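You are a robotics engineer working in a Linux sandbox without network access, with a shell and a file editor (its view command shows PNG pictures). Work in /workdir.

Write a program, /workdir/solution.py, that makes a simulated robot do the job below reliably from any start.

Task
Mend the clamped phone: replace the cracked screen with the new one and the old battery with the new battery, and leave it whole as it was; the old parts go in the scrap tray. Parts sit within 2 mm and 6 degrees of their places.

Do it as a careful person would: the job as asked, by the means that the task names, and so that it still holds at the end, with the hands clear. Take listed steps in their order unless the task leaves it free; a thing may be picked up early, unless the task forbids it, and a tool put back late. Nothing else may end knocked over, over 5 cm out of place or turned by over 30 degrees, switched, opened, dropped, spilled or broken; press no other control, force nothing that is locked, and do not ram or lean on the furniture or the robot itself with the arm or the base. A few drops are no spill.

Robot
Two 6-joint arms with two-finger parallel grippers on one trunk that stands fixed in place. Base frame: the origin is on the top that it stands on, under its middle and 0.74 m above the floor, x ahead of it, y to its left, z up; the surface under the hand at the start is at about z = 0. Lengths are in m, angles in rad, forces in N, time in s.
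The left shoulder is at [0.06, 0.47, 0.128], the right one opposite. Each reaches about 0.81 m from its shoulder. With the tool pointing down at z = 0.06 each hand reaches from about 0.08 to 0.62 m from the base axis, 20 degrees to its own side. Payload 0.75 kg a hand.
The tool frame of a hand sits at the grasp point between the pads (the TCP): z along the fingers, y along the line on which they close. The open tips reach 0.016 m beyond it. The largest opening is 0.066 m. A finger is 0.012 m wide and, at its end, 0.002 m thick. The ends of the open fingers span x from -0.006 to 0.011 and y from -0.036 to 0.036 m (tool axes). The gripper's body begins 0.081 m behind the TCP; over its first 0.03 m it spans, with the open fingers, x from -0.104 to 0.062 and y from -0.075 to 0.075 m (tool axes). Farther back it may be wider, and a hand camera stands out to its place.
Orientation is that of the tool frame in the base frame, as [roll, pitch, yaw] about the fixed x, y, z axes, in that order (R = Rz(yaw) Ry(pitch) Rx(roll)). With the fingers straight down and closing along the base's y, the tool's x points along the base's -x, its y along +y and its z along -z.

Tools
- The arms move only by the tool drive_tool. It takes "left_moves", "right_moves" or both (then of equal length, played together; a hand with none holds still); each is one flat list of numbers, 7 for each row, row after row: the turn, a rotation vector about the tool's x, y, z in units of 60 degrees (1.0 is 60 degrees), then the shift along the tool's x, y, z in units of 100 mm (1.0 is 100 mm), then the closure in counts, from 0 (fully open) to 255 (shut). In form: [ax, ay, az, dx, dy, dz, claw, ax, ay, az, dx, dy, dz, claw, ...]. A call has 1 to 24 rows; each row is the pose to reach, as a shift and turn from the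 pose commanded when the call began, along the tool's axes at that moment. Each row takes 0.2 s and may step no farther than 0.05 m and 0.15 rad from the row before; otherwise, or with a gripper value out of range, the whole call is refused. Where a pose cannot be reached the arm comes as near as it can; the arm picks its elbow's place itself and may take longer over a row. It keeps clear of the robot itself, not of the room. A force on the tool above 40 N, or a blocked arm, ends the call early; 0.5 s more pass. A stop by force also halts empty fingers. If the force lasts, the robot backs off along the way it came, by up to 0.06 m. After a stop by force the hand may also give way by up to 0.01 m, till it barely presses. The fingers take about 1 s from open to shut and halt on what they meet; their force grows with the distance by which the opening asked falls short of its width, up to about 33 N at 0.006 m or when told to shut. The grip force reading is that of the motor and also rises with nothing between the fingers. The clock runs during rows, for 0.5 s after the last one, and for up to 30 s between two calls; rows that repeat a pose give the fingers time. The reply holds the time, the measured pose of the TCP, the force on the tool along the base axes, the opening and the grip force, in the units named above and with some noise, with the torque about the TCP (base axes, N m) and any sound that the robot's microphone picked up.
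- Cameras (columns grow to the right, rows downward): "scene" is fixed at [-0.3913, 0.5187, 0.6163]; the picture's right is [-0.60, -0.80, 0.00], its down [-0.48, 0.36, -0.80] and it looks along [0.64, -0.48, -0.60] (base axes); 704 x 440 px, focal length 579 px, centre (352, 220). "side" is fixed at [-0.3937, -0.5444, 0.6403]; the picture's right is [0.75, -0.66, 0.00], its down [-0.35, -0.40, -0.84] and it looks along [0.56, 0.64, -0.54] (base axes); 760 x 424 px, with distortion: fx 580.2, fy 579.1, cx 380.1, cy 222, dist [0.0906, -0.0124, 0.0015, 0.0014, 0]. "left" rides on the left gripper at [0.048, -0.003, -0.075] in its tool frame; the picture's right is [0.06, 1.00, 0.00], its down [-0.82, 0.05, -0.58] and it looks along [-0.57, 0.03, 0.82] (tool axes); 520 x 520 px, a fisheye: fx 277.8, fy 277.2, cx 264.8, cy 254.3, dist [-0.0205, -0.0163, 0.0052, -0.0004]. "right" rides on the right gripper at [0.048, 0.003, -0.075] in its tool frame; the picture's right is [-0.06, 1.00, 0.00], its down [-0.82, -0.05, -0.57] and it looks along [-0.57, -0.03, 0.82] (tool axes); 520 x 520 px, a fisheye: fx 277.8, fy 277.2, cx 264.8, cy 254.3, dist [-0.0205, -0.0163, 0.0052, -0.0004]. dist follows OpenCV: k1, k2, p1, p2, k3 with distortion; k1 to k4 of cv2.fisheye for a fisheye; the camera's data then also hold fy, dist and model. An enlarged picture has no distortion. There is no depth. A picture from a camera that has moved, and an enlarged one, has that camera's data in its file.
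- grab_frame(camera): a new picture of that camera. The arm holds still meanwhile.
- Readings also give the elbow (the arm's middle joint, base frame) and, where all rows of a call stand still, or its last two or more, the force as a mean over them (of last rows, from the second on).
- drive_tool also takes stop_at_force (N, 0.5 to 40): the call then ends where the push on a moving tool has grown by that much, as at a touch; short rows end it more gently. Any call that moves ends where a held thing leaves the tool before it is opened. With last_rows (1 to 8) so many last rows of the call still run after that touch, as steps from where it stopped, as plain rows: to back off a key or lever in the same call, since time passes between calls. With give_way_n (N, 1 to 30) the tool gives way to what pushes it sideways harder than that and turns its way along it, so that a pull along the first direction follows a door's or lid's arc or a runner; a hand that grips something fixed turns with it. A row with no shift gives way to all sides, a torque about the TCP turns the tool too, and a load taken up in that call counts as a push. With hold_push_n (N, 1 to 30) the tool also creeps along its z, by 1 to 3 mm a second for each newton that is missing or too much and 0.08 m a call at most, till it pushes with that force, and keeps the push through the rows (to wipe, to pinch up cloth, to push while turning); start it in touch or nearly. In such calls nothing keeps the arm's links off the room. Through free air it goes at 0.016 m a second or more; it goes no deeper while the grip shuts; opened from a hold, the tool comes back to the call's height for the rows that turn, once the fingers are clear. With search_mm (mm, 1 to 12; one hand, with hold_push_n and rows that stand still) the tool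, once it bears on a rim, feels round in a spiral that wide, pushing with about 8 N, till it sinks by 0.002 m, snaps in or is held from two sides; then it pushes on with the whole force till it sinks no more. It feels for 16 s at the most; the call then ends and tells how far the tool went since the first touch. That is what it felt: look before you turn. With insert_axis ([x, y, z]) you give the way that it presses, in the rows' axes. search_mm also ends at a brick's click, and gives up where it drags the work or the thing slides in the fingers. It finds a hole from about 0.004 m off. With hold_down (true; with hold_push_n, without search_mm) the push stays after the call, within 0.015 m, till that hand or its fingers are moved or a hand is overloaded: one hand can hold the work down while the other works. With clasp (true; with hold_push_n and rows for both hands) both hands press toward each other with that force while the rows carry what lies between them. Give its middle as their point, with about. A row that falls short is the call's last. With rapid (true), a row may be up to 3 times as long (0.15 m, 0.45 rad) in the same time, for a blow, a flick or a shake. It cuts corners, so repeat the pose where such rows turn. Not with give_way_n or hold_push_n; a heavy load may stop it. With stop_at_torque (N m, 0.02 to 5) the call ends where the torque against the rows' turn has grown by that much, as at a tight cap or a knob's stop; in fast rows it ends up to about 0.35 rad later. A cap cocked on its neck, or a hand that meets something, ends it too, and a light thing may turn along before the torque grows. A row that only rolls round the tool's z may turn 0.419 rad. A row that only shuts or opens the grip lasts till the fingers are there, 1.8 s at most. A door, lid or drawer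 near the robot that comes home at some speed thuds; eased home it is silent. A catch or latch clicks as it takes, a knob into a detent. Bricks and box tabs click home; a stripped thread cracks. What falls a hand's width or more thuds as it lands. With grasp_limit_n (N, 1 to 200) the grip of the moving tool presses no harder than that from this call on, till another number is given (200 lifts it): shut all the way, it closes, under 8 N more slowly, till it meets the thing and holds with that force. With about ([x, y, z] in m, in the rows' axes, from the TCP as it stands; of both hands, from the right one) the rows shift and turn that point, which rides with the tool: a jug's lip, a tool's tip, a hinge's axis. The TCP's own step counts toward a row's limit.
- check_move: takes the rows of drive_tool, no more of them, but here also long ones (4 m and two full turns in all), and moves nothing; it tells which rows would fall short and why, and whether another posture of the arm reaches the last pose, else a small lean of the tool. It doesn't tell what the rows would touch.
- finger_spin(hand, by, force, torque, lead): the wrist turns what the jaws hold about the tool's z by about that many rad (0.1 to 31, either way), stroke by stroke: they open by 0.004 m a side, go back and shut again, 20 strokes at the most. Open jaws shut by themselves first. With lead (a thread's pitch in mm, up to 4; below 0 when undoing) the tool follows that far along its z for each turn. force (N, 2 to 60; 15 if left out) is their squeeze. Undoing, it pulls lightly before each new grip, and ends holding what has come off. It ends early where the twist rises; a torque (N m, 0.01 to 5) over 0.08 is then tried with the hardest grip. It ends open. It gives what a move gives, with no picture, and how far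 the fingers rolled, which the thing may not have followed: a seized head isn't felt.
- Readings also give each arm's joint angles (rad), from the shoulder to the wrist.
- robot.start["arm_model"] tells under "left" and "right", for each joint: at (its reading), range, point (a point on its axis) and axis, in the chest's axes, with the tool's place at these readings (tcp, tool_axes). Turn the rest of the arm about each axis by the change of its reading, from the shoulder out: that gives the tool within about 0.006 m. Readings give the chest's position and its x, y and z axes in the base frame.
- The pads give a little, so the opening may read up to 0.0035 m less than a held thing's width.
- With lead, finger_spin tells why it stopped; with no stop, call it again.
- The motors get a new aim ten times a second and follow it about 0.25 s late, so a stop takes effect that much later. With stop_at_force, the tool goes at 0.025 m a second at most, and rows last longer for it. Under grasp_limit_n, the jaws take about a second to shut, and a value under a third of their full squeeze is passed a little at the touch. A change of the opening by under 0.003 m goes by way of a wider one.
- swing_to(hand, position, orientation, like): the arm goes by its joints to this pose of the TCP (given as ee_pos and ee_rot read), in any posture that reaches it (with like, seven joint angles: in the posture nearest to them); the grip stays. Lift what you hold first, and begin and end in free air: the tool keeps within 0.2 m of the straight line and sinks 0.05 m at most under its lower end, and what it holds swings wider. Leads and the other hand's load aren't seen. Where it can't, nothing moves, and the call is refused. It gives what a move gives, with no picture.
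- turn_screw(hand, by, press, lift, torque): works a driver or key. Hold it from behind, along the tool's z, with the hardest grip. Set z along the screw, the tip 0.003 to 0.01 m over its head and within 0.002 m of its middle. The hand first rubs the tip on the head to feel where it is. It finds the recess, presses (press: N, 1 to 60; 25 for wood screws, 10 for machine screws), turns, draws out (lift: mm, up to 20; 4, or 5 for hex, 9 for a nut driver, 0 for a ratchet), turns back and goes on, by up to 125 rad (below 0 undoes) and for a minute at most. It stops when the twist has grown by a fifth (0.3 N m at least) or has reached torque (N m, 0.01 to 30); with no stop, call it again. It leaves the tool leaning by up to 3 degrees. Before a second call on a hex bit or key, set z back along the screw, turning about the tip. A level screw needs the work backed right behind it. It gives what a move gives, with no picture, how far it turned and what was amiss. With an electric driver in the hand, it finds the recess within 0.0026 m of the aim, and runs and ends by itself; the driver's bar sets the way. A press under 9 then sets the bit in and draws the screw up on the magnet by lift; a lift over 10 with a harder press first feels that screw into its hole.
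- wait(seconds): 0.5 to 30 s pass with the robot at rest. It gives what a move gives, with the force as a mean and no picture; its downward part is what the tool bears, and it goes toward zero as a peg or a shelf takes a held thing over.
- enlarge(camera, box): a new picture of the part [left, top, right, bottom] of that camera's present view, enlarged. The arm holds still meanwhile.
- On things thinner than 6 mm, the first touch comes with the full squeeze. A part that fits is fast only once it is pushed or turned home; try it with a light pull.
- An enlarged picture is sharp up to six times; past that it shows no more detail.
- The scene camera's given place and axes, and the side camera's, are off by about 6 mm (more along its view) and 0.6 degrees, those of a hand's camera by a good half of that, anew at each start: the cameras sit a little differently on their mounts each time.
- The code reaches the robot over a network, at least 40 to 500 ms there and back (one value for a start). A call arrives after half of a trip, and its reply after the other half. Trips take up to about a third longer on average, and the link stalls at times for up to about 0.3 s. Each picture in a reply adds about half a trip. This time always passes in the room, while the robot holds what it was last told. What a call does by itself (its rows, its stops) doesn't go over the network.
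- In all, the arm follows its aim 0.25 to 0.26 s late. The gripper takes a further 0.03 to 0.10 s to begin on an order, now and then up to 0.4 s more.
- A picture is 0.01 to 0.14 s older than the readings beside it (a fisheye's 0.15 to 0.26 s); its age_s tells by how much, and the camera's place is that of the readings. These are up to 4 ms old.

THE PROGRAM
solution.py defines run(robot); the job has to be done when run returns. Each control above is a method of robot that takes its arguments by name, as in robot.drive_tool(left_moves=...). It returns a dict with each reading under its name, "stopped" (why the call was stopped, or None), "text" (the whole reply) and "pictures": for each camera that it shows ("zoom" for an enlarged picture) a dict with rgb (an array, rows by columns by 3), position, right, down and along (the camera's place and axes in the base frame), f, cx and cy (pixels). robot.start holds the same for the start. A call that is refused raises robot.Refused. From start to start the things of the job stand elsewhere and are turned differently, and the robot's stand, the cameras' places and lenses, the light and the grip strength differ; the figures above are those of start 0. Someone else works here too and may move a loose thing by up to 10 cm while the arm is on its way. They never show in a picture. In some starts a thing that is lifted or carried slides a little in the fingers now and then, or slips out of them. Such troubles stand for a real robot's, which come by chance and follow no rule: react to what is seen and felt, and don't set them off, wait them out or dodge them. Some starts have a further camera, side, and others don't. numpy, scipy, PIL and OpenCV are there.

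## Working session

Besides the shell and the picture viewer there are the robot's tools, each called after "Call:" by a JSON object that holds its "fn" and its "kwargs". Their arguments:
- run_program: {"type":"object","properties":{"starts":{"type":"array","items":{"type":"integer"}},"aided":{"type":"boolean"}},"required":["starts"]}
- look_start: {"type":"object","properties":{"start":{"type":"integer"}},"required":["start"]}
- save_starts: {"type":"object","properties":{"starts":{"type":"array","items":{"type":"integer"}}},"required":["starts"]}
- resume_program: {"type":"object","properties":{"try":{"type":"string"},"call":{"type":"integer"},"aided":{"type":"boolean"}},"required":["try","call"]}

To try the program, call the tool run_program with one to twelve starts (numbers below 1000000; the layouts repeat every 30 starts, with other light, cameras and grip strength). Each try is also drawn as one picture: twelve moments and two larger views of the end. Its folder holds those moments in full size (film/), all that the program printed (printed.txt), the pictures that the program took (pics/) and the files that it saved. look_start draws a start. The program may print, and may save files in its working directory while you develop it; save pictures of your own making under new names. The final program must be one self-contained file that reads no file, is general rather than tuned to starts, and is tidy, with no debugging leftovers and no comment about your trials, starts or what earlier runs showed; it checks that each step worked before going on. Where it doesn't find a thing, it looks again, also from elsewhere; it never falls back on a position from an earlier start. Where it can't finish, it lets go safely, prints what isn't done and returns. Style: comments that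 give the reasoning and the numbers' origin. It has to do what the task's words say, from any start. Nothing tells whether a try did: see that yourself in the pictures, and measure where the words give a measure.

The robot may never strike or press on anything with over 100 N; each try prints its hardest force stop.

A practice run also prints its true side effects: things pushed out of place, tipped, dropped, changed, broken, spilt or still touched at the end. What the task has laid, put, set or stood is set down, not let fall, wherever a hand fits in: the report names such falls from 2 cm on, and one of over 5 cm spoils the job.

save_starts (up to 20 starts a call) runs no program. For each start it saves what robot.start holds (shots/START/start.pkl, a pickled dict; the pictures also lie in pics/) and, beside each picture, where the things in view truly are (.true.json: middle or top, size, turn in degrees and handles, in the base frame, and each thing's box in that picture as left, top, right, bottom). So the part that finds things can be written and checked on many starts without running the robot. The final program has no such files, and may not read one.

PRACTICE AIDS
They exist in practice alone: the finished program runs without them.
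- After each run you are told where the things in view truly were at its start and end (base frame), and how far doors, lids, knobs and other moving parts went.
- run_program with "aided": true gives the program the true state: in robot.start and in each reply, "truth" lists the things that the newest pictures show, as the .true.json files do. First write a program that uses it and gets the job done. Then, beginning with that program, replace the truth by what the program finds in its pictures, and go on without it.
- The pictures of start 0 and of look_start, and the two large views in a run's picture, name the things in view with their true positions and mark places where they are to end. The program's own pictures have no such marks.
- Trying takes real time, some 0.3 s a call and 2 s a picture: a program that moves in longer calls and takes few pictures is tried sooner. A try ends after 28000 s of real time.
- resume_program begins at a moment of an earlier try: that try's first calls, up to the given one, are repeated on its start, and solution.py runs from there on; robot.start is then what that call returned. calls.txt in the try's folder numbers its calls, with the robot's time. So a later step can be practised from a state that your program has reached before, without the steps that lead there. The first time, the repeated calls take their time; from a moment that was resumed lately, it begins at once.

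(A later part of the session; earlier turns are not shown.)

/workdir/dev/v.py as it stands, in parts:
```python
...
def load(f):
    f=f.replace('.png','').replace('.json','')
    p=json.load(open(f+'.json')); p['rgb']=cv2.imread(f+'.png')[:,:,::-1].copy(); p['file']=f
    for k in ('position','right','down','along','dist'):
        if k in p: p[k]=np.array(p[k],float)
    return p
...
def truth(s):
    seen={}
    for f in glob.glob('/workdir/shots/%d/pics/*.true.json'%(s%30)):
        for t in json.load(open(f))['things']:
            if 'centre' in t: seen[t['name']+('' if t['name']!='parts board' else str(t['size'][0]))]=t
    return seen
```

```bash
cd /workdir && cat dev/lib0.py dev/e11.py dev/e12.py dev/e13.py dev/e10.py dev/mont.py dev/plot.py; sed -n 1,60p runs/016_start0/printed.txt | cut -c1-220; head -20 runs/016_start0/calls.txt | cut -c1-200; ls runs/016_start0 runs/016_start0/film
```

```text
import numpy as np, pickle, cv2
from scipy.spatial.transform import Rotation as Rot
np.set_printoptions(precision=4, suppress=True, linewidth=160)
LOG=[]
def T(R,p):
    M=np.eye(4); M[:3,:3]=R; M[:3,3]=p; return M
def inv(M): return T(M[:3,:3].T,-M[:3,:3].T@M[:3,3])
def rv(R): return Rot.from_matrix(R).as_rotvec()
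def ex(v): return Rot.from_rotvec(v).as_matrix()
def down(yaw):
    "tool pointing down, tool x at this yaw"
    c,s=np.cos(yaw),np.sin(yaw)
    return np.array([[c,s,0],[s,-c,0],[0,0,-1.]])
class Arm:
    def __init__(s,robot,side):
        s.r=robot; s.side=side; s.last=robot.start; s.cmd=s.pose(); s.claw=0
    def pose(s):
        return T(Rot.from_euler('xyz',s.last[s.side+'_ee_rot']).as_matrix(),s.last[s.side+'_ee_pos'])
    def note(s,r,what):
        s.last=r
        LOG.append(dict(what=what,side=s.side,cmd=s.cmd.copy(),claw=s.claw,r={k:v for k,v in r.items() if k!='pictures'}))
        return r
    def swing(s,M):
        r=s.r.swing_to(hand=s.side,position=list(map(float,M[:3,3])),orientation=list(map(float,Rot.from_matrix(M[:3,:3]).as_euler('xyz'))))
        s.cmd=M.copy(); return s.note(r,'swing')
    def rows(s,poses,claw=None,**kw):
        if claw is not None: s.claw=claw
        rows=[]
        for P in poses:
            D=inv(s.cmd)@P
            rows+=list(rv(D[:3,:3])/np.radians(60))+list(D[:3,3]*10)+[s.claw]
        r=s.r.drive_tool(**{s.side+'_moves':[float(x) for x in rows]},**kw)
        s.cmd=poses[-1].copy(); return s.note(r,('rows',len(poses),kw))
    def move(s,M,step=0.03,hold=0,claw=None,**kw):
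        w=rv(M[:3,:3]@s.cmd[:3,:3].T); d=M[:3,3]-s.cmd[:3,3]
        n=int(max(1,np.ceil(np.linalg.norm(d)/step),np.ceil(np.linalg.norm(w)/0.14)))
        ps=[T(ex(w*k/n)@s.cmd[:3,:3],s.cmd[:3,3]+d*k/n) for k in range(1,n+1)]+[M]*hold
        for i in range(0,len(ps),24): r=s.rows(ps[i:i+24],claw,**kw)
        return r
    def wait(s,t): return s.note(s.r.wait(seconds=t),'wait')
    def show(s,tag=''):
        P=s.pose(); L=s.last; d=s.side
        print(tag,'t=%.1f'%L['time_s'],'p',P[:3,3],'err mm',((P[:3,3]-s.cmd[:3,3])*1e3).round(1),'deg',np.degrees(rv(P[:3,:3]@s.cmd[:3,:3].T)).round(2),'F',L[d+'_contact_force'],'open',L[d+'_opening'],L[d+'_grasp_force'],L['stopped'] or '')
def savelog(): pickle.dump(LOG,open('log.pkl','wb'))
def campose(p):
    R=np.c_[p['right'],p['down'],p['along']].astype(float); u,_,vt=np.linalg.svd(R)
    return T(u@vt,p['position'])
def project(p,X):
    "camera-frame points -> pixels"
    X=np.asarray(X,float); m=p.get('model'); fy=p.get('fy',p['f'])
    if m=='fisheye':
        r=np.hypot(X[...,0],X[...,1])+1e-12; th=np.arctan2(r,X[...,2]); k=p['dist']
        s=th*(1+k[0]*th**2+k[1]*th**4+k[2]*th**6+k[3]*th**8)/r; x,y=X[...,0]*s,X[...,1]*s
    else:
        x,y=X[...,0]/X[...,2],X[...,1]/X[...,2]
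        if m=='radial':
            k1,k2,p1,p2,k3=p['dist']; r2=x*x+y*y; s=1+k1*r2+k2*r2**2+k3*r2**3
            x,y=x*s+2*p1*x*y+p2*(r2+2*x*x),y*s+p1*(r2+2*y*y)+2*p2*x*y
    return np.stack([p['f']*x+p['cx'],fy*y+p['cy']],-1)
def app(M,X): return np.asarray(X,float)@M[:3,:3].T+M[:3,3]
def box3(c,s):
    return np.array([[c[0]+a*s[0]/2,c[1]+b*s[1]/2,c[2]+d*s[2]/2] for a in(-1,1) for b in(-1,1) for d in(-1,1)])
def zoom_on(robot,cam,pic,X,pad=8,C=None):
    uv=project(pic,app(inv(campose(pic) if C is None else C),X)); h,w=pic['rgb'].shape[:2]
    b=[max(0,uv[:,0].min()-pad),max(0,uv[:,1].min()-pad),min(w,uv[:,0].max()+pad),min(h,uv[:,1].max()+pad)]
    return robot.enlarge(camera=cam,box=[int(round(x)) for x in b])['pictures']['zoom']
def look_at(eye,target,yaw):
    "tool pose whose hand camera is at eye and looks at target; the tool x is about at yaw"
    a=np.array(target,float)-eye; a/=np.linalg.norm(a)
    y=np.array([np.sin(yaw),-np.cos(yaw),0]); y-=a*(a@y); y/=np.linalg.norm(y)
    ang=np.radians(25); e=np.cross(y,a)
    z=a*np.cos(ang)+e*np.sin(ang); x=np.cross(y,z); R=np.c_[x,y,z]
    return T(R,eye-R@np.array([0.048,0,-0.075]))
def run(robot):
    A=resume(robot,0); H=T(np.eye(3),[.243,.01,0])
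    for yaw,x,y,z in ((-90,0,-60,40),(0,50,0,30),(0,50,30,30),(180,-55,20,30),(90,0,90,40),(-45,50,-30,30)):
        A.step(A.tip(x,y,90,H,yaw)); A.step(A.tip(x,y,z+10,H,yaw)); p=A.grab()
        A.zoom(p,app(H,box3([0,.035,.024],[.05,.04,.004])))
        A.zoom(p,app(H,box3([0,-.011,.024],[.06,.06,.004])))
        A.step(A.tip(x,y,90,H,yaw))
    for y in (0,-60,80):
        A.step(A.tip(140,y,90,H)); p=A.grab(); A.zoom(p,app(H,box3([.14,0,.008],[.11,.26,.004])))
    A.step(A.tip(0,0,90,H))
    savelog()
def run(robot):
    A=resume(robot,0); H=T(np.eye(3),[.243,.01,0])
    def take(y,w,z,tag):
        A.step(A.tip(0,y,50,H)); A.grip(w+6); A.locate(H,False)
        A.settle(A.tip(0,y,33,H),(1,1,1)); A.locate(H,False)
        A.settle(A.tip(0,y,29,H)); A.locate(H,False); print(A.off(A.tip(0,y,29,H)))
        A.settle(A.tip(0,y,z,H),(0.7,1,0.5),n=3); A.locate(H,False); print(A.off(A.tip(0,y,z,H))); A.show()
        box=app(H,box3([0,y*MM,.024],[.06,.06,.004])); A.zoom(A.pic,box)
        A.grip(0); A.show('closed'); print(heard(A))
        M=A.cmd.copy()
        for k in range(1,8):
            A.move(T(M[:3,:3],M[:3,3]+[0,0,0.005*k])); A.show('up'); print(heard(A))
        A.zoom(A.grab(),box+[0,0,.015])
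    def put(x,y,z):
        A.step(A.tip(0,0,70,H)); A.step(A.tip(x,y,70,H)); A.step(A.tip(x,y,z+12,H)); M=A.cmd.copy(); A.grab()
        A.move(T(M[:3,:3],M[:3,3]-[0,0,0.03]),step=0.002,stop_at_force=3); A.show('down'); print(heard(A),A.now()[:3,3])
        A.grip(60); A.step(A.tip(x,y,60,H)); p=A.grab(); A.zoom(p,app(H,box3([x*MM,y*MM,.01],[.07,.07,.004])))
    def survey():
        A.grip(66)
        for yaw,x,y,z in ((-90,0,25,60),(0,45,0,40),(-90,0,-50,40),(180,-45,0,40)):
            A.step(A.tip(x,y,80,H,yaw)); A.step(A.tip(x,y,z+5,H,yaw)); p=A.grab()
            A.zoom(p,app(H,box3([0,0,.024],[.062,.134,.004])))
            A.zoom(p,app(H,box3([0,.035,.024],[.05,.04,.004])))
            A.zoom(p,app(H,box3([0,-.011,.024],[.06,.06,.004])))
            A.step(A.tip(x,y,80,H,yaw))
        A.step(A.tip(0,0,80,H))
    take(-11,43,23.7,'coil'); put(130,0,5)
    take(35,30,23.7,'bracket'); put(115,-70,5)
    survey()
    savelog()
def run(robot):
    A=resume(robot,0); H=T(np.eye(3),[.243,.01,0])
    def take(y,w,z,tag):
        A.step(A.tip(0,y,50,H)); A.grip(w+6); A.locate(H,False)
        A.settle(A.tip(0,y,33,H),(1,1,1)); A.locate(H,False)
        A.settle(A.tip(0,y,29,H)); A.locate(H,False); print(A.off(A.tip(0,y,29,H)))
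        A.settle(A.tip(0,y,z,H),(0.7,1,0.5),n=3); A.locate(H,False); print(A.off(A.tip(0,y,z,H))); A.show()
        box=app(H,box3([0,y*MM,.024],[.06,.06,.004])); A.zoom(A.pic,box)
        A.grip(0); A.show('closed'); print(heard(A))
        M=A.cmd.copy()
        for k in range(1,8):
            A.move(T(M[:3,:3],M[:3,3]+[0,0,0.005*k])); A.show('up'); print(heard(A))
        A.zoom(A.grab(),box+[0,0,.015])
    def put(x,y,z):
        A.step(A.tip(0,0,70,H)); A.step(A.tip(x,y,70,H)); A.step(A.tip(x,y,z+12,H)); M=A.cmd.copy(); A.grab()
        A.move(T(M[:3,:3],M[:3,3]-[0,0,0.03]),step=0.002,stop_at_force=3); A.show('down'); print(heard(A),A.now()[:3,3])
        A.grip(44); A.step(A.tip(x,y,60,H)); p=A.grab(); A.zoom(p,app(H,box3([x*MM,y*MM,.01],[.07,.07,.004])))
    def survey():
        A.grip(66)
        for yaw,x,y,z in ((-90,0,25,60),(0,45,0,40),(-90,0,-50,40),(180,-45,0,40)):
            A.step(A.tip(x,y,80,H,yaw)); A.step(A.tip(x,y,z+5,H,yaw)); p=A.grab()
            A.zoom(p,app(H,box3([0,0,.024],[.062,.134,.004])))
            A.zoom(p,app(H,box3([0,.035,.024],[.05,.04,.004])))
            A.zoom(p,app(H,box3([0,-.011,.024],[.06,.06,.004])))
            A.step(A.tip(x,y,80,H,yaw))
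        A.step(A.tip(0,0,80,H))
    take(-11,34,22.3,'battery'); 
    A.step(A.tip(0,0,70,H)); A.step(A.tip(25,-245,70,H)); A.grab()
    put(80,-245,5)
    survey()
    L=resume(robot,0,'left',dp=(0,0,0),dR=(0,0,0)); A.step(A.tip(0,-200,120,H)); I=np.eye(4)
    for yaw,x,y,z in ((90,226,227,90),(90,226,240,50),(0,240,227,40),(180,210,227,40),(90,226,270,30)):
        L.step(L.tip(x,y,90,I,yaw)); L.step(L.tip(x,y,z,I,yaw)); p=L.grab(); L.zoom(p,box3([.226,.227,.014],[.05,.1,.004])); L.step(L.tip(x,y,90,I,yaw))
    for yaw,x,y,z in ((170,51,234,110),(170,30,234,50),(80,51,260,50),(-10,110,225,40)):
        L.step(L.tip(x,y,110,I,yaw)); L.step(L.tip(x,y,z,I,yaw)); p=L.grab(); L.zoom(p,box3([.051,.234,.006],[.15,.09,.004])); L.step(L.tip(x,y,110,I,yaw))
    savelog()
def run(robot):
    A=Arm(robot,'right'); K=Kin(robot.start['arm_model']['right'])
    Arm(robot,'left').swing(T(down(np.pi),[0.30,0.35,0.22]))
    A.swing(T(down(-np.pi/2),[0.243,0.01,0.11])); M0=A.cmd.copy()
    q0=K.ik(M0,np.array(A.last['right_joint angles'])[J6]); rng=np.random.default_rng(0)
    st=robot.start; N=inv(campose(st['pictures']['right']))@rpose(st,'right')
    def model(q):
        J=K.fk(q)[1]; r=-J[2,1]
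        return np.array([0,-52*r+4.3,-9,0.7,-0.9,0.4])*1e-3, np.array([4.7,33*r-2.7,8.3,2.4,2.4,4.6])*1e-3
    bias=np.zeros((3,6)); j=np.arange(6); E=[]
    for t in range(14):
        G=T(ex(rng.normal(size=3)*0.004)@M0[:3,:3],M0[:3,3]+rng.normal(size=3)*0.003); qg=K.ik(G,q0); es=[]
        for it in range(3):
            q=K.ik(A.pose(),q0); sag,f=model(q); d=qg-q
            sd=np.where(np.abs(d)>np.array([.5,.5,.7,1.5,1.5,3])*1e-3,np.sign(d),0).astype(int)
            c=np.where(sd!=0,qg+sag+sd*f+bias[sd,j],q+sag)
            A.swing(K.fk(c)[0]); LOG[-1].update(G=G,sd=sd); A.wait(0.7); P=A.pose(); q1=K.ik(P,q0)
            bias[sd,j]+=np.where(sd!=0,0.5*(qg-q1),0)
            es.append(np.r_[(P[:3,3]-G[:3,3])*1e3,np.degrees(np.linalg.norm(rv(P[:3,:3]@G[:3,:3].T)))])
            print(t,it,sd,'d',(d*1e3).round(1),'res',((qg-q1)*1e3).round(1),es[-1].round(2))
        E.append(es)
    E=np.array(E); print('bias',(bias*1e3).round(1)); print(np.sqrt((E[2:]**2).mean(0)).round(2).tolist())
    savelog()
import sys, cv2, numpy as np
def mont(files,out,cols=2,w=None,labels=True):
    ims=[cv2.imread(f) if isinstance(f,str) else f for f in files]
    if w: ims=[cv2.resize(i,(w,int(i.shape[0]*w/i.shape[1])),interpolation=cv2.INTER_AREA if w<i.shape[1] else cv2.INTER_CUBIC) for i in ims]
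    H=max(i.shape[0] for i in ims);W=max(i.shape[1] for i in ims)
    rows=(len(ims)+cols-1)//cols
    o=np.zeros((rows*H,cols*W,3),np.uint8)
    for k,i in enumerate(ims):
        y,x=k//cols*H,k%cols*W
        o[y:y+i.shape[0],x:x+i.shape[1]]=i
        if labels and isinstance(files[k],str): cv2.putText(o,'/'.join(files[k].split('/')[-3::2]),(x+3,y+14),0,0.45,(0,255,255),1)
    cv2.imwrite(out,o)
if __name__=='__main__':
    mont(sys.argv[4:],sys.argv[1],int(sys.argv[2]),int(sys.argv[3]) or None)
import cv2, numpy as np
COL=[(200,60,0),(0,0,220),(0,150,0),(160,0,160),(0,140,200),(90,90,90)]
def panel(series,w=700,h=200,title='',line=True):
    im=np.full((h,w,3),255,np.uint8)
    S=[(np.arange(len(s)),np.asarray(s,float)) if not isinstance(s,tuple) else (np.asarray(s[0],float),np.asarray(s[1],float)) for s in series]
    x0=min(np.nanmin(s[0]) for s in S);x1=max(np.nanmax(s[0]) for s in S);y0=min(np.nanmin(s[1]) for s in S);y1=max(np.nanmax(s[1]) for s in S)
    if y1==y0:y1+=1
    if x1==x0:x1+=1
    X=lambda x:(55+(x-x0)/(x1-x0)*(w-65));Y=lambda y:(h-18-(y-y0)/(y1-y0)*(h-30))
    def ticks(a,b):
        s=10**np.floor(np.log10((b-a)/3)); s*= 5 if (b-a)/s>15 else 2 if (b-a)/s>7 else 1
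        return np.arange(np.ceil(a/s)*s,b,s)
    for t in ticks(y0,y1): cv2.line(im,(55,int(Y(t))),(w,int(Y(t))),(225,)*3);cv2.putText(im,'%.5g'%round(t,8),(2,int(Y(t))+4),0,0.38,(0,0,0))
    for t in ticks(x0,x1): cv2.line(im,(int(X(t)),0),(int(X(t)),h-18),(225,)*3);cv2.putText(im,'%.5g'%round(t,8),(int(X(t))-8,h-4),0,0.38,(0,0,0))
    for k,(x,y) in enumerate(S):
        ok=np.isfinite(y); p=np.c_[X(x[ok]),Y(y[ok])].astype(np.int32)
        if line: cv2.polylines(im,[p],False,COL[k%6],1,cv2.LINE_AA)
        for q in p: cv2.circle(im,tuple(map(int,q)),2,COL[k%6],-1)
    cv2.putText(im,title,(60,12),0,0.45,(0,0,0))
    return im
def save(rows,out='/workdir/dev/p.png'): cv2.imwrite(out,np.vstack([np.hstack(r) for r in rows]))
 locate good 0.93 n 160 rms 0.33 dp [-11.4   1.8   5.9] dR [ 2.36 -1.4  -3.71] tool [ 0.3 -7.5 66.3]
 settle 2 [ 0.48 -0.29 -0.65 -0.3   0.1   0.  ]
 locate good 0.93 n 148 rms 0.27 dp [-9.2  2.6  6.2] dR [ 2.09 -0.56 -3.55] tool [ 2.7 -6.  48.4]
 settle 1 [-0.2   0.36  0.12  0.04 -0.08  0.07]
 locate good 0.92 n 146 rms 0.26 dp [-9.2  3.2  6.4] dR [ 2.07 -0.37 -3.5 ] tool [ 1. -6. 45.]
[-0.5238  0.8729  0.2596  0.0258  0.1114  0.1243]
 settle 1 [ 0.05 -0.3   0.16  0.14 -0.06  0.12]
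 locate good 0.92 n 143 rms 0.26 dp [-8.9  3.2  6.4] dR [ 2.08 -0.26 -3.51] tool [ 1.2 -7.  37.9]
[ 0.0905 -0.2833  0.1028  0.148   0.0522  0.1178]
 t=162.6 p [ 0.2474 -0.0036  0.0366] err mm [-2.9 -1.  -4.7] deg [-0.51  0.25  0.28] F [-0.1, 0.3, 2.4] open 0.0401 0.0 
closed t=164.3 p [ 0.2462 -0.004   0.036 ] err mm [-4.1 -1.4 -5.3] deg [-0.75  0.41  0.39] F [-2.1, -4.5, 3.6] open 0.0326 33.0 
[]
up t=165.1 p [ 0.2462 -0.0043  0.0362] err mm [ -4.1  -1.7 -10.1] deg [-0.86  0.4   0.39] F [-2.0, -4.4, -2.4] open 0.0326 33.0 
[]
up t=166.0 p [ 0.2459 -0.0075  0.0374] err mm [ -4.4  -4.9 -13.9] deg [-1.86  0.68  0.26] F [-2.1, -4.2, -0.6] open 0.0326 33.5 
[]
up t=166.8 p [ 0.2456 -0.0084  0.0391] err mm [ -4.7  -5.8 -17.2] deg [-2.15  0.84  0.25] F [-2.3, -3.3, -1.6] open 0.0326 33.2 
[]
up t=167.7 p [ 0.2456 -0.0081  0.0425] err mm [ -4.7  -5.5 -18.8] deg [-2.39  0.94  0.24] F [-1.2, -3.1, -2.5] open 0.0326 32.6 
[]
up t=168.5 p [ 0.2458 -0.0082  0.0449] err mm [ -4.5  -5.6 -21.4] deg [-2.68  1.04  0.23] F [-1.5, -2.2, -3.1] open 0.0326 33.1 
[]
up t=169.3 p [ 0.2454 -0.0088  0.0478] err mm [ -4.9  -6.2 -23.5] deg [-2.85  1.08  0.23] F [0.2, -1.3, -2.9] open 0.0326 33.1 
[]
up t=170.2 p [ 0.2459 -0.0079  0.0532] err mm [ -4.4  -5.3 -23.1] deg [-2.85  1.08  0.23] F [-0.9, 0.1, -2.9] open 0.0326 32.9 
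[]
down t=185.9 p [ 0.3295 -0.2349  0.0306] err mm [ 1.9  0.  26.9] deg [ 0.04 -0.21 -0.16] F [-1.3, -0.7, 0.2] open 0.0326 32.8 stopped in row 5 (right hand): the force on the tool changed by as much as was asked; the comm
["stopped in row 5 (right hand): the force on the tool changed by as much as was asked; the commanded pose now lies on the row's line, as far along as the tool got"] [ 0.3253 -0.2284  0.0324]
1 1.5 s swing_to
2 3.3 s swing_to
3 3.4 s grab_frame
4 4.7 s swing_to
5 4.8 s grab_frame
6 5.8 s swing_to
7 6.0 s grab_frame
8 7.0 s swing_to
9 7.2 s grab_frame
10 8.1 s swing_to
11 8.3 s grab_frame
12 9.3 s swing_to
13 9.5 s grab_frame
14 10.4 s swing_to
15 10.6 s grab_frame
16 11.6 s swing_to
17 11.7 s grab_frame
18 12.7 s swing_to
19 12.9 s grab_frame
20 13.8 s swing_to
runs/016_start0:
calls.txt
film
film.png
log.pkl
pics
printed.txt
solution.py

runs/016_start0/film:
00_40s.png
01_56s.png
02_72s.png
03_83s.png
04_100s.png
05_118s.png
06_141s.png
07_167s.png
08_196s.png
09_219s.png
10_257s.png
11_300s.png
```

View /workdir/dev/m1.png

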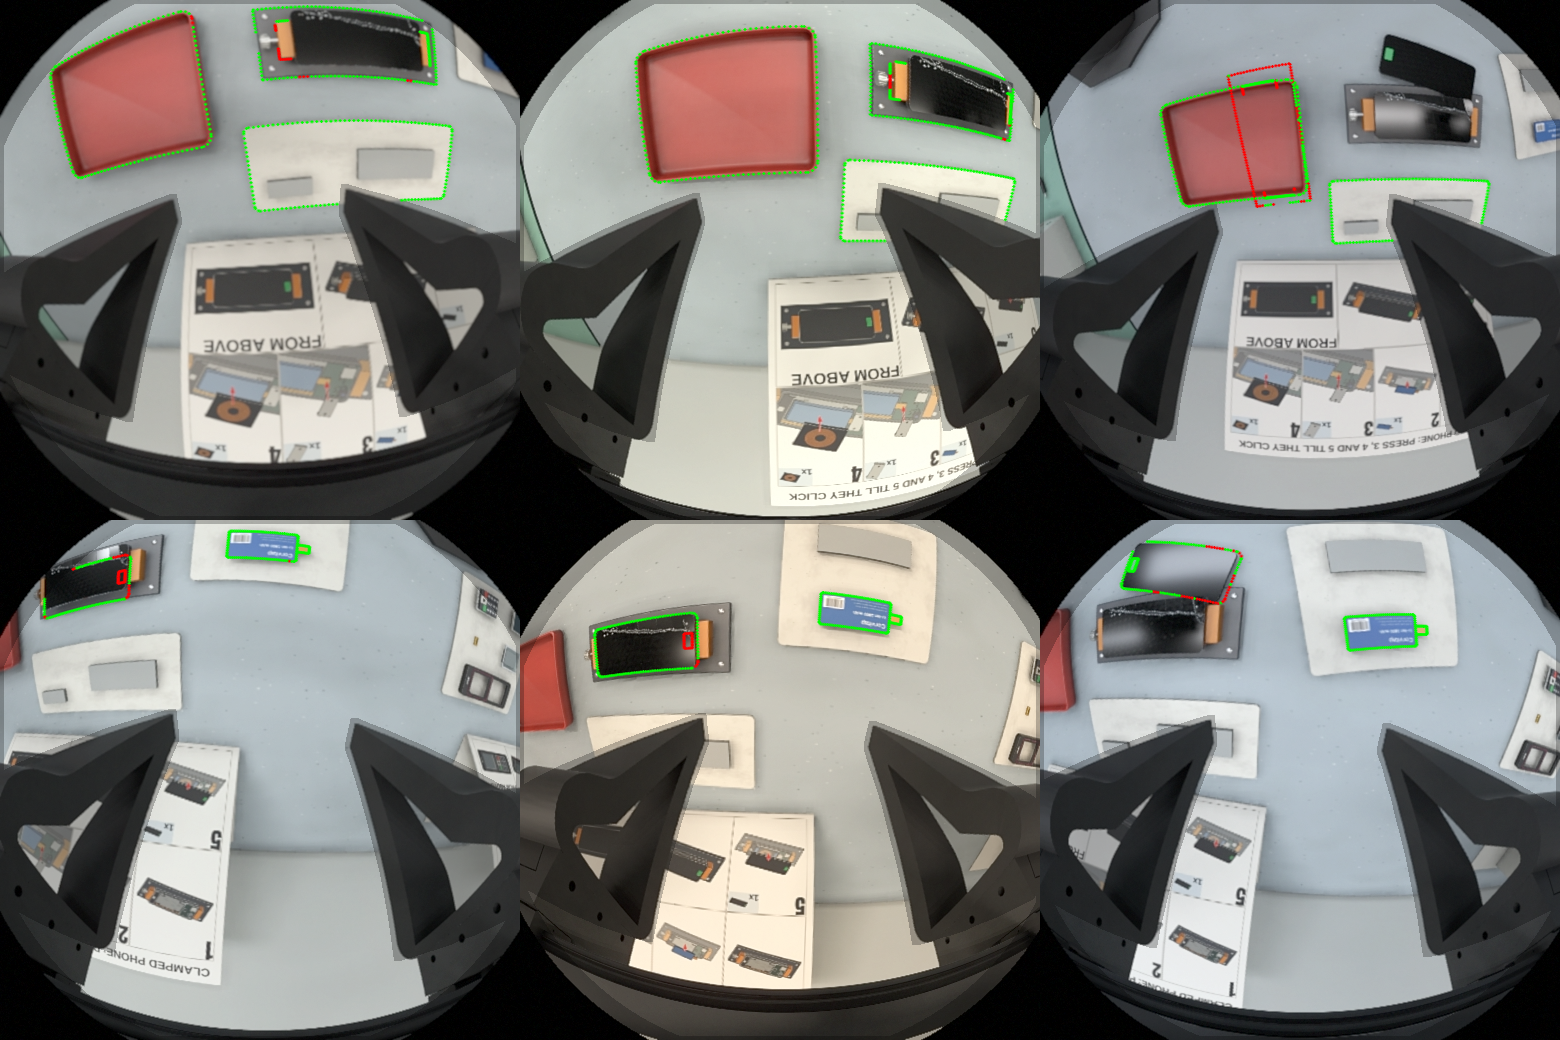

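```bash
cd /workdir && python3 dev/mont.py dev/m2.png 3 0 shots/0/pics/000_scene.png shots/14/pics/000_scene.png shots/27/pics/000_scene.png shots/17/pics/000_scene.png shots/5/pics/000_scene.png shots/7/pics/000_scene.png; cat > dev/l2.py <<'E'
from v import *
for s in range(30):
    tr=truth(s); out='%2d'%s
    for n in ('cracked screen','new screen','new battery','scrap tray','parts board0.25'):
        if n in tr:
            t=tr[n]; out+=' | %s %s %s'%(n[:6],(1000*np.array(t['centre'])).round(0).astype(int),np.round(t.get('turn',t.get('turn_deg',0)),0))
    print(out)
print(truth(0))
E
python3 dev/l2.py
```

```text
 0 | cracke [243  10  27] 0 | new sc [ 51 234   6] 0 | new ba [226 227  14] 0 | scrap  [ 268 -235   12] 0 | parts  [383  10   6] 0
 1 | cracke [243  10  27] 0 | new sc [416 300   3] 0 | new ba [304 269  14] 0 | scrap  [ 268 -235   12] 0 | parts  [383  10   6] 0
 2 | cracke [193 -40  27] 0 | new sc [102 219   6] 0 | new ba [281 222  14] 0 | scrap  [ 218 -285   12] 0 | parts  [333 -40   6] 0
 3 | cracke [293  10  27] 0 | new sc [172  58   3] 0 | new ba [350 260  14] 0 | scrap  [ 318 -235   12] 0 | parts  [433  10   6] 0
 4 | cracke [293  60  27] 0 | new sc [202 262   6] 0 | new ba [347 314  14] 0 | scrap  [ 318 -185   12] 0 | parts  [433  60   6] 0
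 5 | cracke [293 -40  27] 0 | new sc [101  57   5] 0 | new ba [258 192  14] 0 | scrap  [ 318 -285   12] 0 | parts  [433 -40   6] 0
 6 | cracke [243  60  27] 0 | new sc [ 68 240   6] 0 | new ba [225 257  14] 0 | scrap  [ 268 -185   12] 0 | parts  [383  60   6] 0
 7 | cracke [243  10  27] 0 | new sc [392 195   5] 0 | new ba [227 228  14] 0 | scrap  [ 268 -235   12] 0 | parts  [381  11   6] 0
 8 | cracke [293  10  27] 0 | new sc [314 140   9] 0 | new ba [342 246  14] 0 | scrap  [ 318 -235   12] 0 | parts  [433  10   6] 0
 9 | cracke [193  10  27] 0 | new sc [232 180   6] 0 | new ba [298 263  14] 0 | scrap  [ 218 -235   12] 0 | parts  [333  10   6] 0
10 | cracke [193  10  27] 0 | new sc [180 138  10] 0 | new ba [292 239  14] 0 | scrap  [ 218 -235   12] 0 | parts  [333  10   6] 0
11 | cracke [193  60  27] 0 | new sc [250 408   7] 0 | new ba [314 317  14] 0 | scrap  [ 218 -185   12] 0 | parts  [333  60   6] 0
12 | cracke [193  10  27] 0 | new sc [ 87 178   6] 0 | new ba [228 268  14] 0 | scrap  [ 218 -235   12] 0 | parts  [333  10   6] 0
13 | cracke [293  60  27] 0 | new sc [164 285   6] 0 | new ba [311 278  14] 0 | scrap  [ 318 -185   12] 0 | parts  [433  60   6] 0
14 | cracke [293 -40  27] 0 | new sc [226 -24   7] 0 | new ba [280 205  14] 0 | scrap  [ 318 -285   12] 0 | parts  [433 -40   6] 0
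15 | cracke [293  10  27] 0 | new sc [176  39   3] 0 | new ba [377 252  14] 0 | scrap  [ 318 -235   12] 0 | parts  [433  10   6] 0
16 | cracke [293  60  27] 0 | new sc [450 292   3] 0 | new ba [313 303  14] 0 | scrap  [ 318 -185   12] 0 | parts  [433  60   6] 0
17 | cracke [193  60  27] 0 | new sc [ 16 235   5] 0 | new ba [183 292  14] 0 | scrap  [ 218 -185   12] 0 | parts  [333  60   6] 0
18 | cracke [293  60  27] 0 | new sc [137  78   3] 0 | new ba [299 273  14] 0 | scrap  [ 318 -185   12] 0 | parts  [433  60   6] 0
19 | cracke [243  60  27] 0 | new sc [136 241   3] 0 | new ba [349 343  14] 0 | scrap  [ 268 -185   12] 0 | parts  [383  60   6] 0
20 | cracke [293  60  27] 0 | new sc [115 145   6] 0 | new ba [260 268  14] 0 | scrap  [ 318 -185   12] 0 | parts  [433  60   6] 0
21 | cracke [243  10  27] 0 | new sc [119 -52   3] 0 | new ba [328 254  14] 0 | scrap  [ 268 -235   12] 0 | parts  [383  10   6] 0
22 | cracke [293 -40  27] 0 | new sc [207 121   6] 0 | new ba [341 202  14] 0 | scrap  [ 318 -285   12] 0 | parts  [433 -40   6] 0
23 | cracke [243  60  27] 0 | new sc [103 197   6] 0 | new ba [267 297  14] 0 | scrap  [ 268 -185   12] 0 | parts  [383  60   6] 0
24 | cracke [243  10  27] 0 | new sc [141 -14   6] 0 | new ba [238 256  14] 0 | scrap  [ 268 -235   12] 0 | parts  [383  10   6] 0
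25 | cracke [293  10  27] 0 | new sc [469 167   8] 0 | new ba [408 235  14] 0 | scrap  [ 318 -235   12] 0 | parts  [429   3   6] 0
26 | cracke [293 -40  27] 0 | new sc [197 156   5] 0 | new ba [373 238  14] 0 | scrap  [ 318 -285   12] 0 | parts  [433 -40   6] 0
27 | cracke [193  60  27] 0 | new sc [131  -9   6] 0 | new ba [188 256  14] 0 | scrap  [ 218 -185   12] 0 | parts  [333  60   6] 0
28 | cracke [293 -40  27] 0 | new sc [105  65   3] 0 | new ba [390 230  14] 0 | scrap  [ 318 -285   12] 0 | parts  [433 -40   6] 0
29 | cracke [293 -40  27] 0 | new sc [125  30   3] 0 | new ba [415 212  14] 0 | scrap  [ 318 -285   12] 0 | parts  [433 -40   6] 0
{'new battery': {'name': 'new battery', 'centre': [0.226, 0.227, 0.014], 'size': [0.085, 0.034, 0.004], 'yaw': -90.0, 'tilt': 0, 'foot_top_z': [0.012, 0.016], 'box': [226, 11, 312, 43]}, 'new screen': {'name': 'new screen', 'centre': [0.051, 0.234, 0.006], 'size': [0.132, 0.06, 0.005], 'yaw': -9.0, 'tilt': 2, 'foot_top_z': [0.0, 0.011], 'box': [270, -47, 302, -41]}, 'cracked screen': {'name': 'cracked screen', 'centre': [0.243, 0.01, 0.027], 'size': [0.132, 0.06, 0.005], 'yaw': -90.0, 'tilt': 0, 'foot_top_z': [0.024, 0.03], 'box': [21, 9, 149, 109]}, 'parts board0.25': {'name': 'parts board', 'centre': [0.383, 0.01, 0.006], 'size': [0.25, 0.1, 0.012], 'yaw': -90.0, 'tilt': 0, 'foot_top_z': [0.0, 0.012], 'box': [19, 96, 191, 208]}, 'scrap tray': {'name': 'scrap tray', 'centre': [0.268, -0.235, 0.012], 'size': [0.18, 0.15, 0.024], 'yaw': -90.0, 'tilt': 0, 'foot_top_z': [0.0, 0.024], 'box': [-28, 24, 68, 167]}, 'leaflet': {'name': 'leaflet', 'centre': [0.57, -0.003, 0.133], 'size': [0.42, 0.193, 0.265], 'yaw': -92.0, 'tilt': 0, 'foot_top_z': [0.0, 0.265], 'box': [4, 194, 245, 467]}, 'parts board0.17': {'name': 'parts board', 'centre':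 [0.273, 0.565, 0.006], 'size': [0.17, 0.19, 0.012], 'yaw': -90.0, 'tilt': 0, 'foot_top_z': [0.0, 0.012], 'box': [401, 27, 557, 208]}, 'earpiece': {'name': 'earpiece', 'centre': [0.275, 0.52, 0.007], 'size': [0.006, 0.014, 0.004], 'yaw': -90.0, 'tilt': 0, 'foot_top_z': [0.005, 0.009], 'box': [471, 115, 481, 128]}, 'key mat': {'name': 'key mat', 'centre': [0.211, 0.525, 0.015], 'size': [0.043, 0.037, 0.007], 'yaw': -90.0, 'tilt': 0, 'foot_top_z': [0.012, 0.019], 'box': [464, 59, 509, 107]}, 'front shell': {'name': 'front shell', 'centre': [0.336, 0.565, 0.011], 'size': [0.112, 0.047, 0.011], 'yaw': -90.0, 'tilt': 0, 'foot_top_z': [0.005, 0.016], 'box': [452, 140, 515, 192]}, 'display window': {'name': 'display window', 'centre': [0.275, 0.605, 0.013], 'size': [0.044, 0.038, 0.002], 'yaw': -90.0, 'tilt': 0, 'foot_top_z': [0.012, 0.014], 'box': [494, 119, 526, 159]}}
```

View /workdir/dev/m2.png

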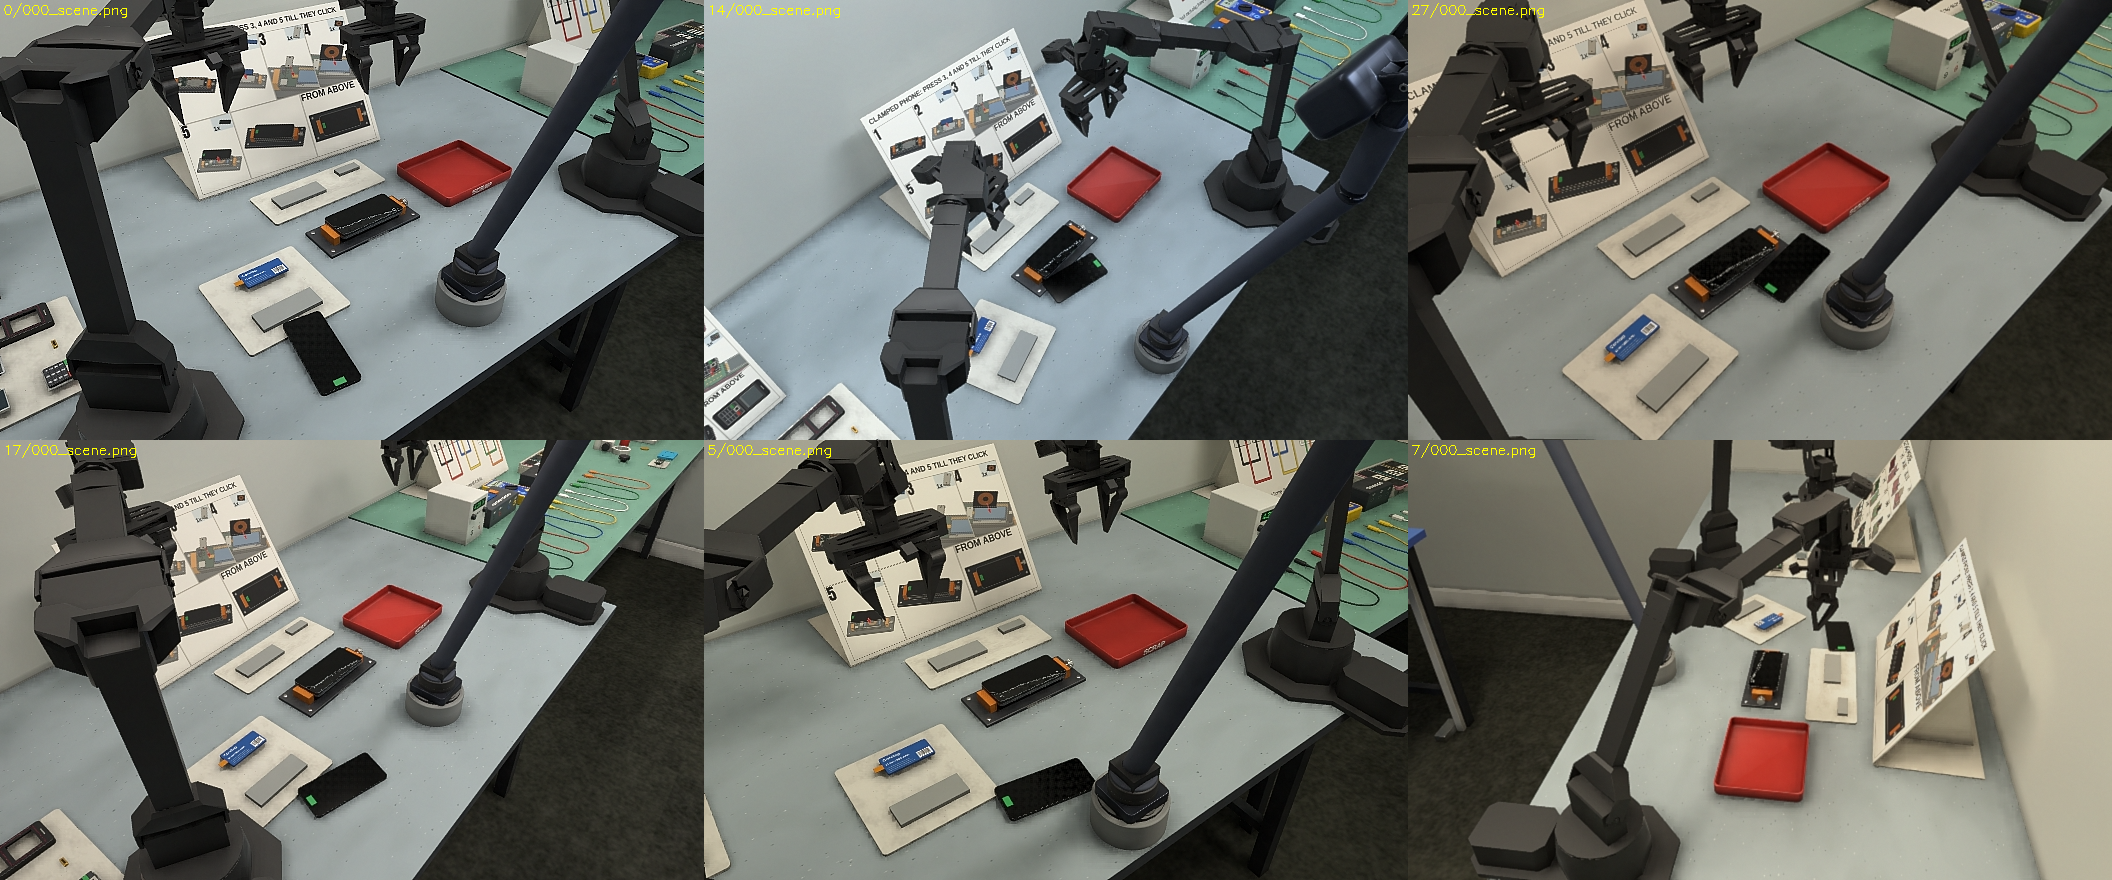

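```bash
cd /workdir && ls runs/016_start0/pics | sed -n 1,70p | tr '\n' ' '; echo; grep -n drive runs/016_start0/calls.txt | head -30 | tr '\n' ';'; python3 - <<'E'
import pickle,glob,json
L=pickle.load(open('runs/016_start0/log.pkl','rb'))
for l in L:
    if l['what'][0]=='rows': print(l['r']['text']); print(l['r'].keys()); break
for l in L:
    if l['what']=='swing': print(l['r']['text']); break
for s in range(30):
    seen={}
    for f in glob.glob('shots/%d/pics/*.true.json'%s):
        for t in json.load(open(f))['things']:
            if 'centre' in t and t['name'] in('parts board','new screen'): seen[t['name']+str(t['centre'])]=t
    print(s,[(k[:3],[round(1000*c) for c in t['centre'][:2]],[round(1000*c) for c in t['size'][:2]],t['yaw'],t['tilt']) for k,t in sorted(seen.items()) if t['centre'][1]<.45 and t['size'][0]!=.25])
E
```

```text
211_right.json 211_right.png 217_right.json 217_right.png 220_right.json 220_right.png 223_right.json 223_right.png 224_zoom.json 224_zoom.png 234_right.json 234_right.png 235_zoom.json 235_zoom.png 241_right.json 241_right.png 248_right.json 248_right.png 254_right.json 254_right.png 255_zoom.json 255_zoom.png 262_right.json 262_right.png 263_zoom.json 263_zoom.png 264_zoom.json 264_zoom.png 265_zoom.json 265_zoom.png 272_right.json 272_right.png 273_zoom.json 273_zoom.png 274_zoom.json 274_zoom.png 275_zoom.json 275_zoom.png 283_right.json 283_right.png 284_zoom.json 284_zoom.png 285_zoom.json 285_zoom.png 286_zoom.json 286_zoom.png 294_right.json 294_right.png 295_zoom.json 295_zoom.png 296_zoom.json 296_zoom.png 297_zoom.json 297_zoom.png 309_left.json 309_left.png 310_zoom.json 310_zoom.png 317_left.json 317_left.png 318_zoom.json 318_zoom.png 326_left.json 326_left.png 327_zoom.json 327_zoom.png 335_left.json 335_left.png 336_zoom.json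 336_zoom.png 
30:30 20.4 s drive_tool;32:32 21.5 s drive_tool;33:33 22.4 s drive_tool;34:34 23.2 s drive_tool;35:35 24.0 s drive_tool;36:36 24.9 s drive_tool;37:37 25.7 s drive_tool;38:38 26.6 s drive_tool;39:39 27.4 s drive_tool;46:46 35.2 s drive_tool;47:47 36.7 s drive_tool;54:54 44.2 s drive_tool;66:66 52.8 s drive_tool;67:67 53.6 s drive_tool;68:68 54.5 s drive_tool;69:69 55.3 s drive_tool;70:70 56.1 s drive_tool;71:71 57.0 s drive_tool;72:72 57.8 s drive_tool;73:73 58.7 s drive_tool;83:83 68.6 s drive_tool;84:84 69.8 s drive_tool;91:91 76.3 s drive_tool;113:113 94.7 s drive_tool;114:114 95.6 s drive_tool;115:115 96.4 s drive_tool;116:116 97.2 s drive_tool;117:117 98.1 s drive_tool;118:118 98.9 s drive_tool;119:119 99.8 s drive_tool;time_s: 153.7
left_ee_pos: [0.2982, 0.3493, 0.2149]
left_ee_rot: [3.133, -0.016, 3.14]
left_contact_force: [0.0, -0.3, 0.1]
left_mean force: [0.08, -0.14, 0.1]
left_wrist_torque: [0.0, 0.0, 0.04]
left_opening: 0.0659
left_grasp_force: 0.1
left_joint angles: [0.469, -0.29, 0.0, 1.92, 0.0, 1.529, 0.466]
left_elbow: [0.0322, 0.4847, 0.4328]
right_ee_pos: [0.247, -0.0034, 0.0647]
right_ee_rot: [3.117, -0.028, -1.508]
right_contact_force: [1.3, 6.8, -0.9]
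right_mean force: [2.71, 8.01, -0.32]
right_wrist_torque: [-0.05, -0.05, -0.07]
right_opening: 0.0401
right_grasp_force: 0.0
right_joint angles: [1.185, 0.606, 0.0, 1.222, 0.01, 1.349, -0.45]
right_elbow: [0.1423, -0.2651, 0.3401]
right joints allow a turn about the tool's z of: [3.491, -2.618]
chest position: [-0.0, 0.0, 0.1281]
chest axes: [[1.0, 0.0, 0.0], [0.0, 1.0, 0.0], [0.0, 0.0, 1.0]]
dict_keys(['stopped', 'text', 'time_s', 'left_ee_pos', 'left_ee_rot', 'left_contact_force', 'left_mean force', 'left_wrist_torque', 'left_opening', 'left_grasp_force', 'left_joint angles', 'left_elbow', 'right_ee_pos', 'right_ee_rot', 'right_contact_force', 'right_mean force', 'right_wrist_torque', 'right_opening', 'right_grasp_force', 'right_joint angles', 'right_elbow', "right joints allow a turn about the tool's z of", 'chest position', 'chest axes', 'truth'])
time_s: 151.3
left_ee_pos: [0.2982, 0.3493, 0.2149]
left_ee_rot: [3.133, -0.016, 3.14]
left_contact_force: [0.1, -0.3, -0.2]
left_wrist_torque: [0.0, 0.01, 0.0]
left_opening: 0.0659
left_grasp_force: 0.1
left_joint angles: [0.469, -0.29, 0.0, 1.92, 0.0, 1.529, 0.466]
left_elbow: [0.0322, 0.4847, 0.4328]
right_ee_pos: [0.2475, -0.0024, 0.0648]
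right_ee_rot: [3.122, -0.031, -1.508]
right_contact_force: [2.5, 8.9, -0.7]
right_wrist_torque: [-0.07, 0.0, -0.05]
right_opening: 0.0662
right_grasp_force: 0.0
right_joint angles: [1.189, 0.611, 0.0, 1.215, 0.003, 1.354, -0.447]
right_elbow: [0.1451, -0.2662, 0.3412]
chest position: [-0.0, 0.0, 0.1281]
chest axes: [[1.0, 0.0, 0.0], [0.0, 1.0, 0.0], [0.0, 0.0, 1.0]]
0 [('new', [51, 234], [132, 60], -9.0, 2), ('par', [184, 229], [170, 170], -90.0, 0)]
1 [('new', [416, 300], [132, 60], 94.0, 0), ('par', [262, 271], [170, 170], -92.0, 0)]
2 [('new', [102, 219], [132, 60], -156.0, 2), ('par', [239, 223], [170, 170], -89.0, 0)]
3 [('new', [172, 58], [132, 60], 156.0, 0), ('par', [314, 280], [170, 170], -117.0, 0)]
4 [('new', [202, 262], [132, 60], 168.0, 3), ('par', [307, 323], [170, 170], -101.0, 0)]
5 [('new', [101, 57], [132, 60], -99.0, 2), ('par', [217, 194], [170, 170], -90.0, 0)]
6 [('new', [68, 240], [132, 60], -31.0, 4), ('par', [186, 275], [170, 170], -113.0, 0)]
7 [('new', [392, 195], [132, 60], 96.0, 2), ('par', [194, 254], [170, 170], -126.0, 0)]
8 [('new', [314, 140], [132, 60], 13.0, 2), ('par', [300, 240], [170, 170], -81.0, 0)]
9 [('new', [232, 180], [132, 60], 164.0, 6), ('par', [258, 276], [170, 170], -106.0, 0)]
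10 [('new', [180, 138], [132, 60], 29.0, 6), ('par', [251, 243], [170, 170], -94.0, 0)]
11 [('new', [250, 408], [132, 60], 10.0, 6), ('par', [272, 315], [170, 170], -86.0, 0)]
12 [('new', [87, 178], [132, 60], -95.0, 4), ('par', [187, 263], [170, 170], -81.0, 0)]
13 [('new', [164, 285], [132, 60], -80.0, 5), ('par', [269, 272], [170, 170], -81.0, 0)]
14 [('new', [226, -24], [132, 60], 76.0, 6), ('par', [239, 195], [170, 170], -74.0, 0)]
15 [('new', [176, 39], [132, 60], -132.0, 0), ('par', [336, 258], [170, 170], -95.0, 0)]
16 [('new', [450, 292], [132, 60], -72.0, 0), ('par', [271, 302], [170, 170], -87.0, 0)]
17 [('new', [16, 235], [132, 60], -106.0, 3), ('par', [141, 294], [170, 170], -91.0, 0)]
18 [('new', [137, 78], [132, 60], -69.0, 0), ('par', [257, 271], [170, 170], -84.0, 0)]
19 [('new', [136, 241], [132, 60], -96.0, 0), ('par', [312, 324], [170, 170], -62.0, 0)]
20 [('new', [115, 145], [132, 60], -94.0, 4), ('par', [218, 265], [170, 170], -83.0, 0)]
21 [('new', [119, -52], [132, 60], -110.0, 0), ('par', [290, 270], [170, 170], -111.0, 0)]
22 [('new', [207, 121], [132, 60], -13.0, 4), ('par', [299, 202], [170, 170], -89.0, 0)]
23 [('new', [103, 197], [132, 60], -163.0, 2), ('par', [225, 301], [170, 170], -93.0, 0)]
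24 [('new', [141, -14], [132, 60], 7.0, 3), ('par', [197, 248], [170, 170], -76.0, 0)]
25 [('new', [469, 167], [132, 60], -97.0, 0), ('par', [367, 245], [170, 170], -102.0, 0)]
26 [('new', [197, 156], [132, 60], -140.0, 2), ('par', [331, 236], [170, 170], -86.0, 0)]
27 [('new', [131, -9], [132, 60], -82.0, 7), ('par', [147, 252], [170, 170], -82.0, 0)]
28 [('new', [105, 65], [132, 60], -99.0, 0), ('par', [348, 229], [170, 170], -87.0, 0)]
29 [('new', [125, 30], [132, 60], -121.0, 0), ('par', [375, 224], [170, 170], -106.0, 0)]
```

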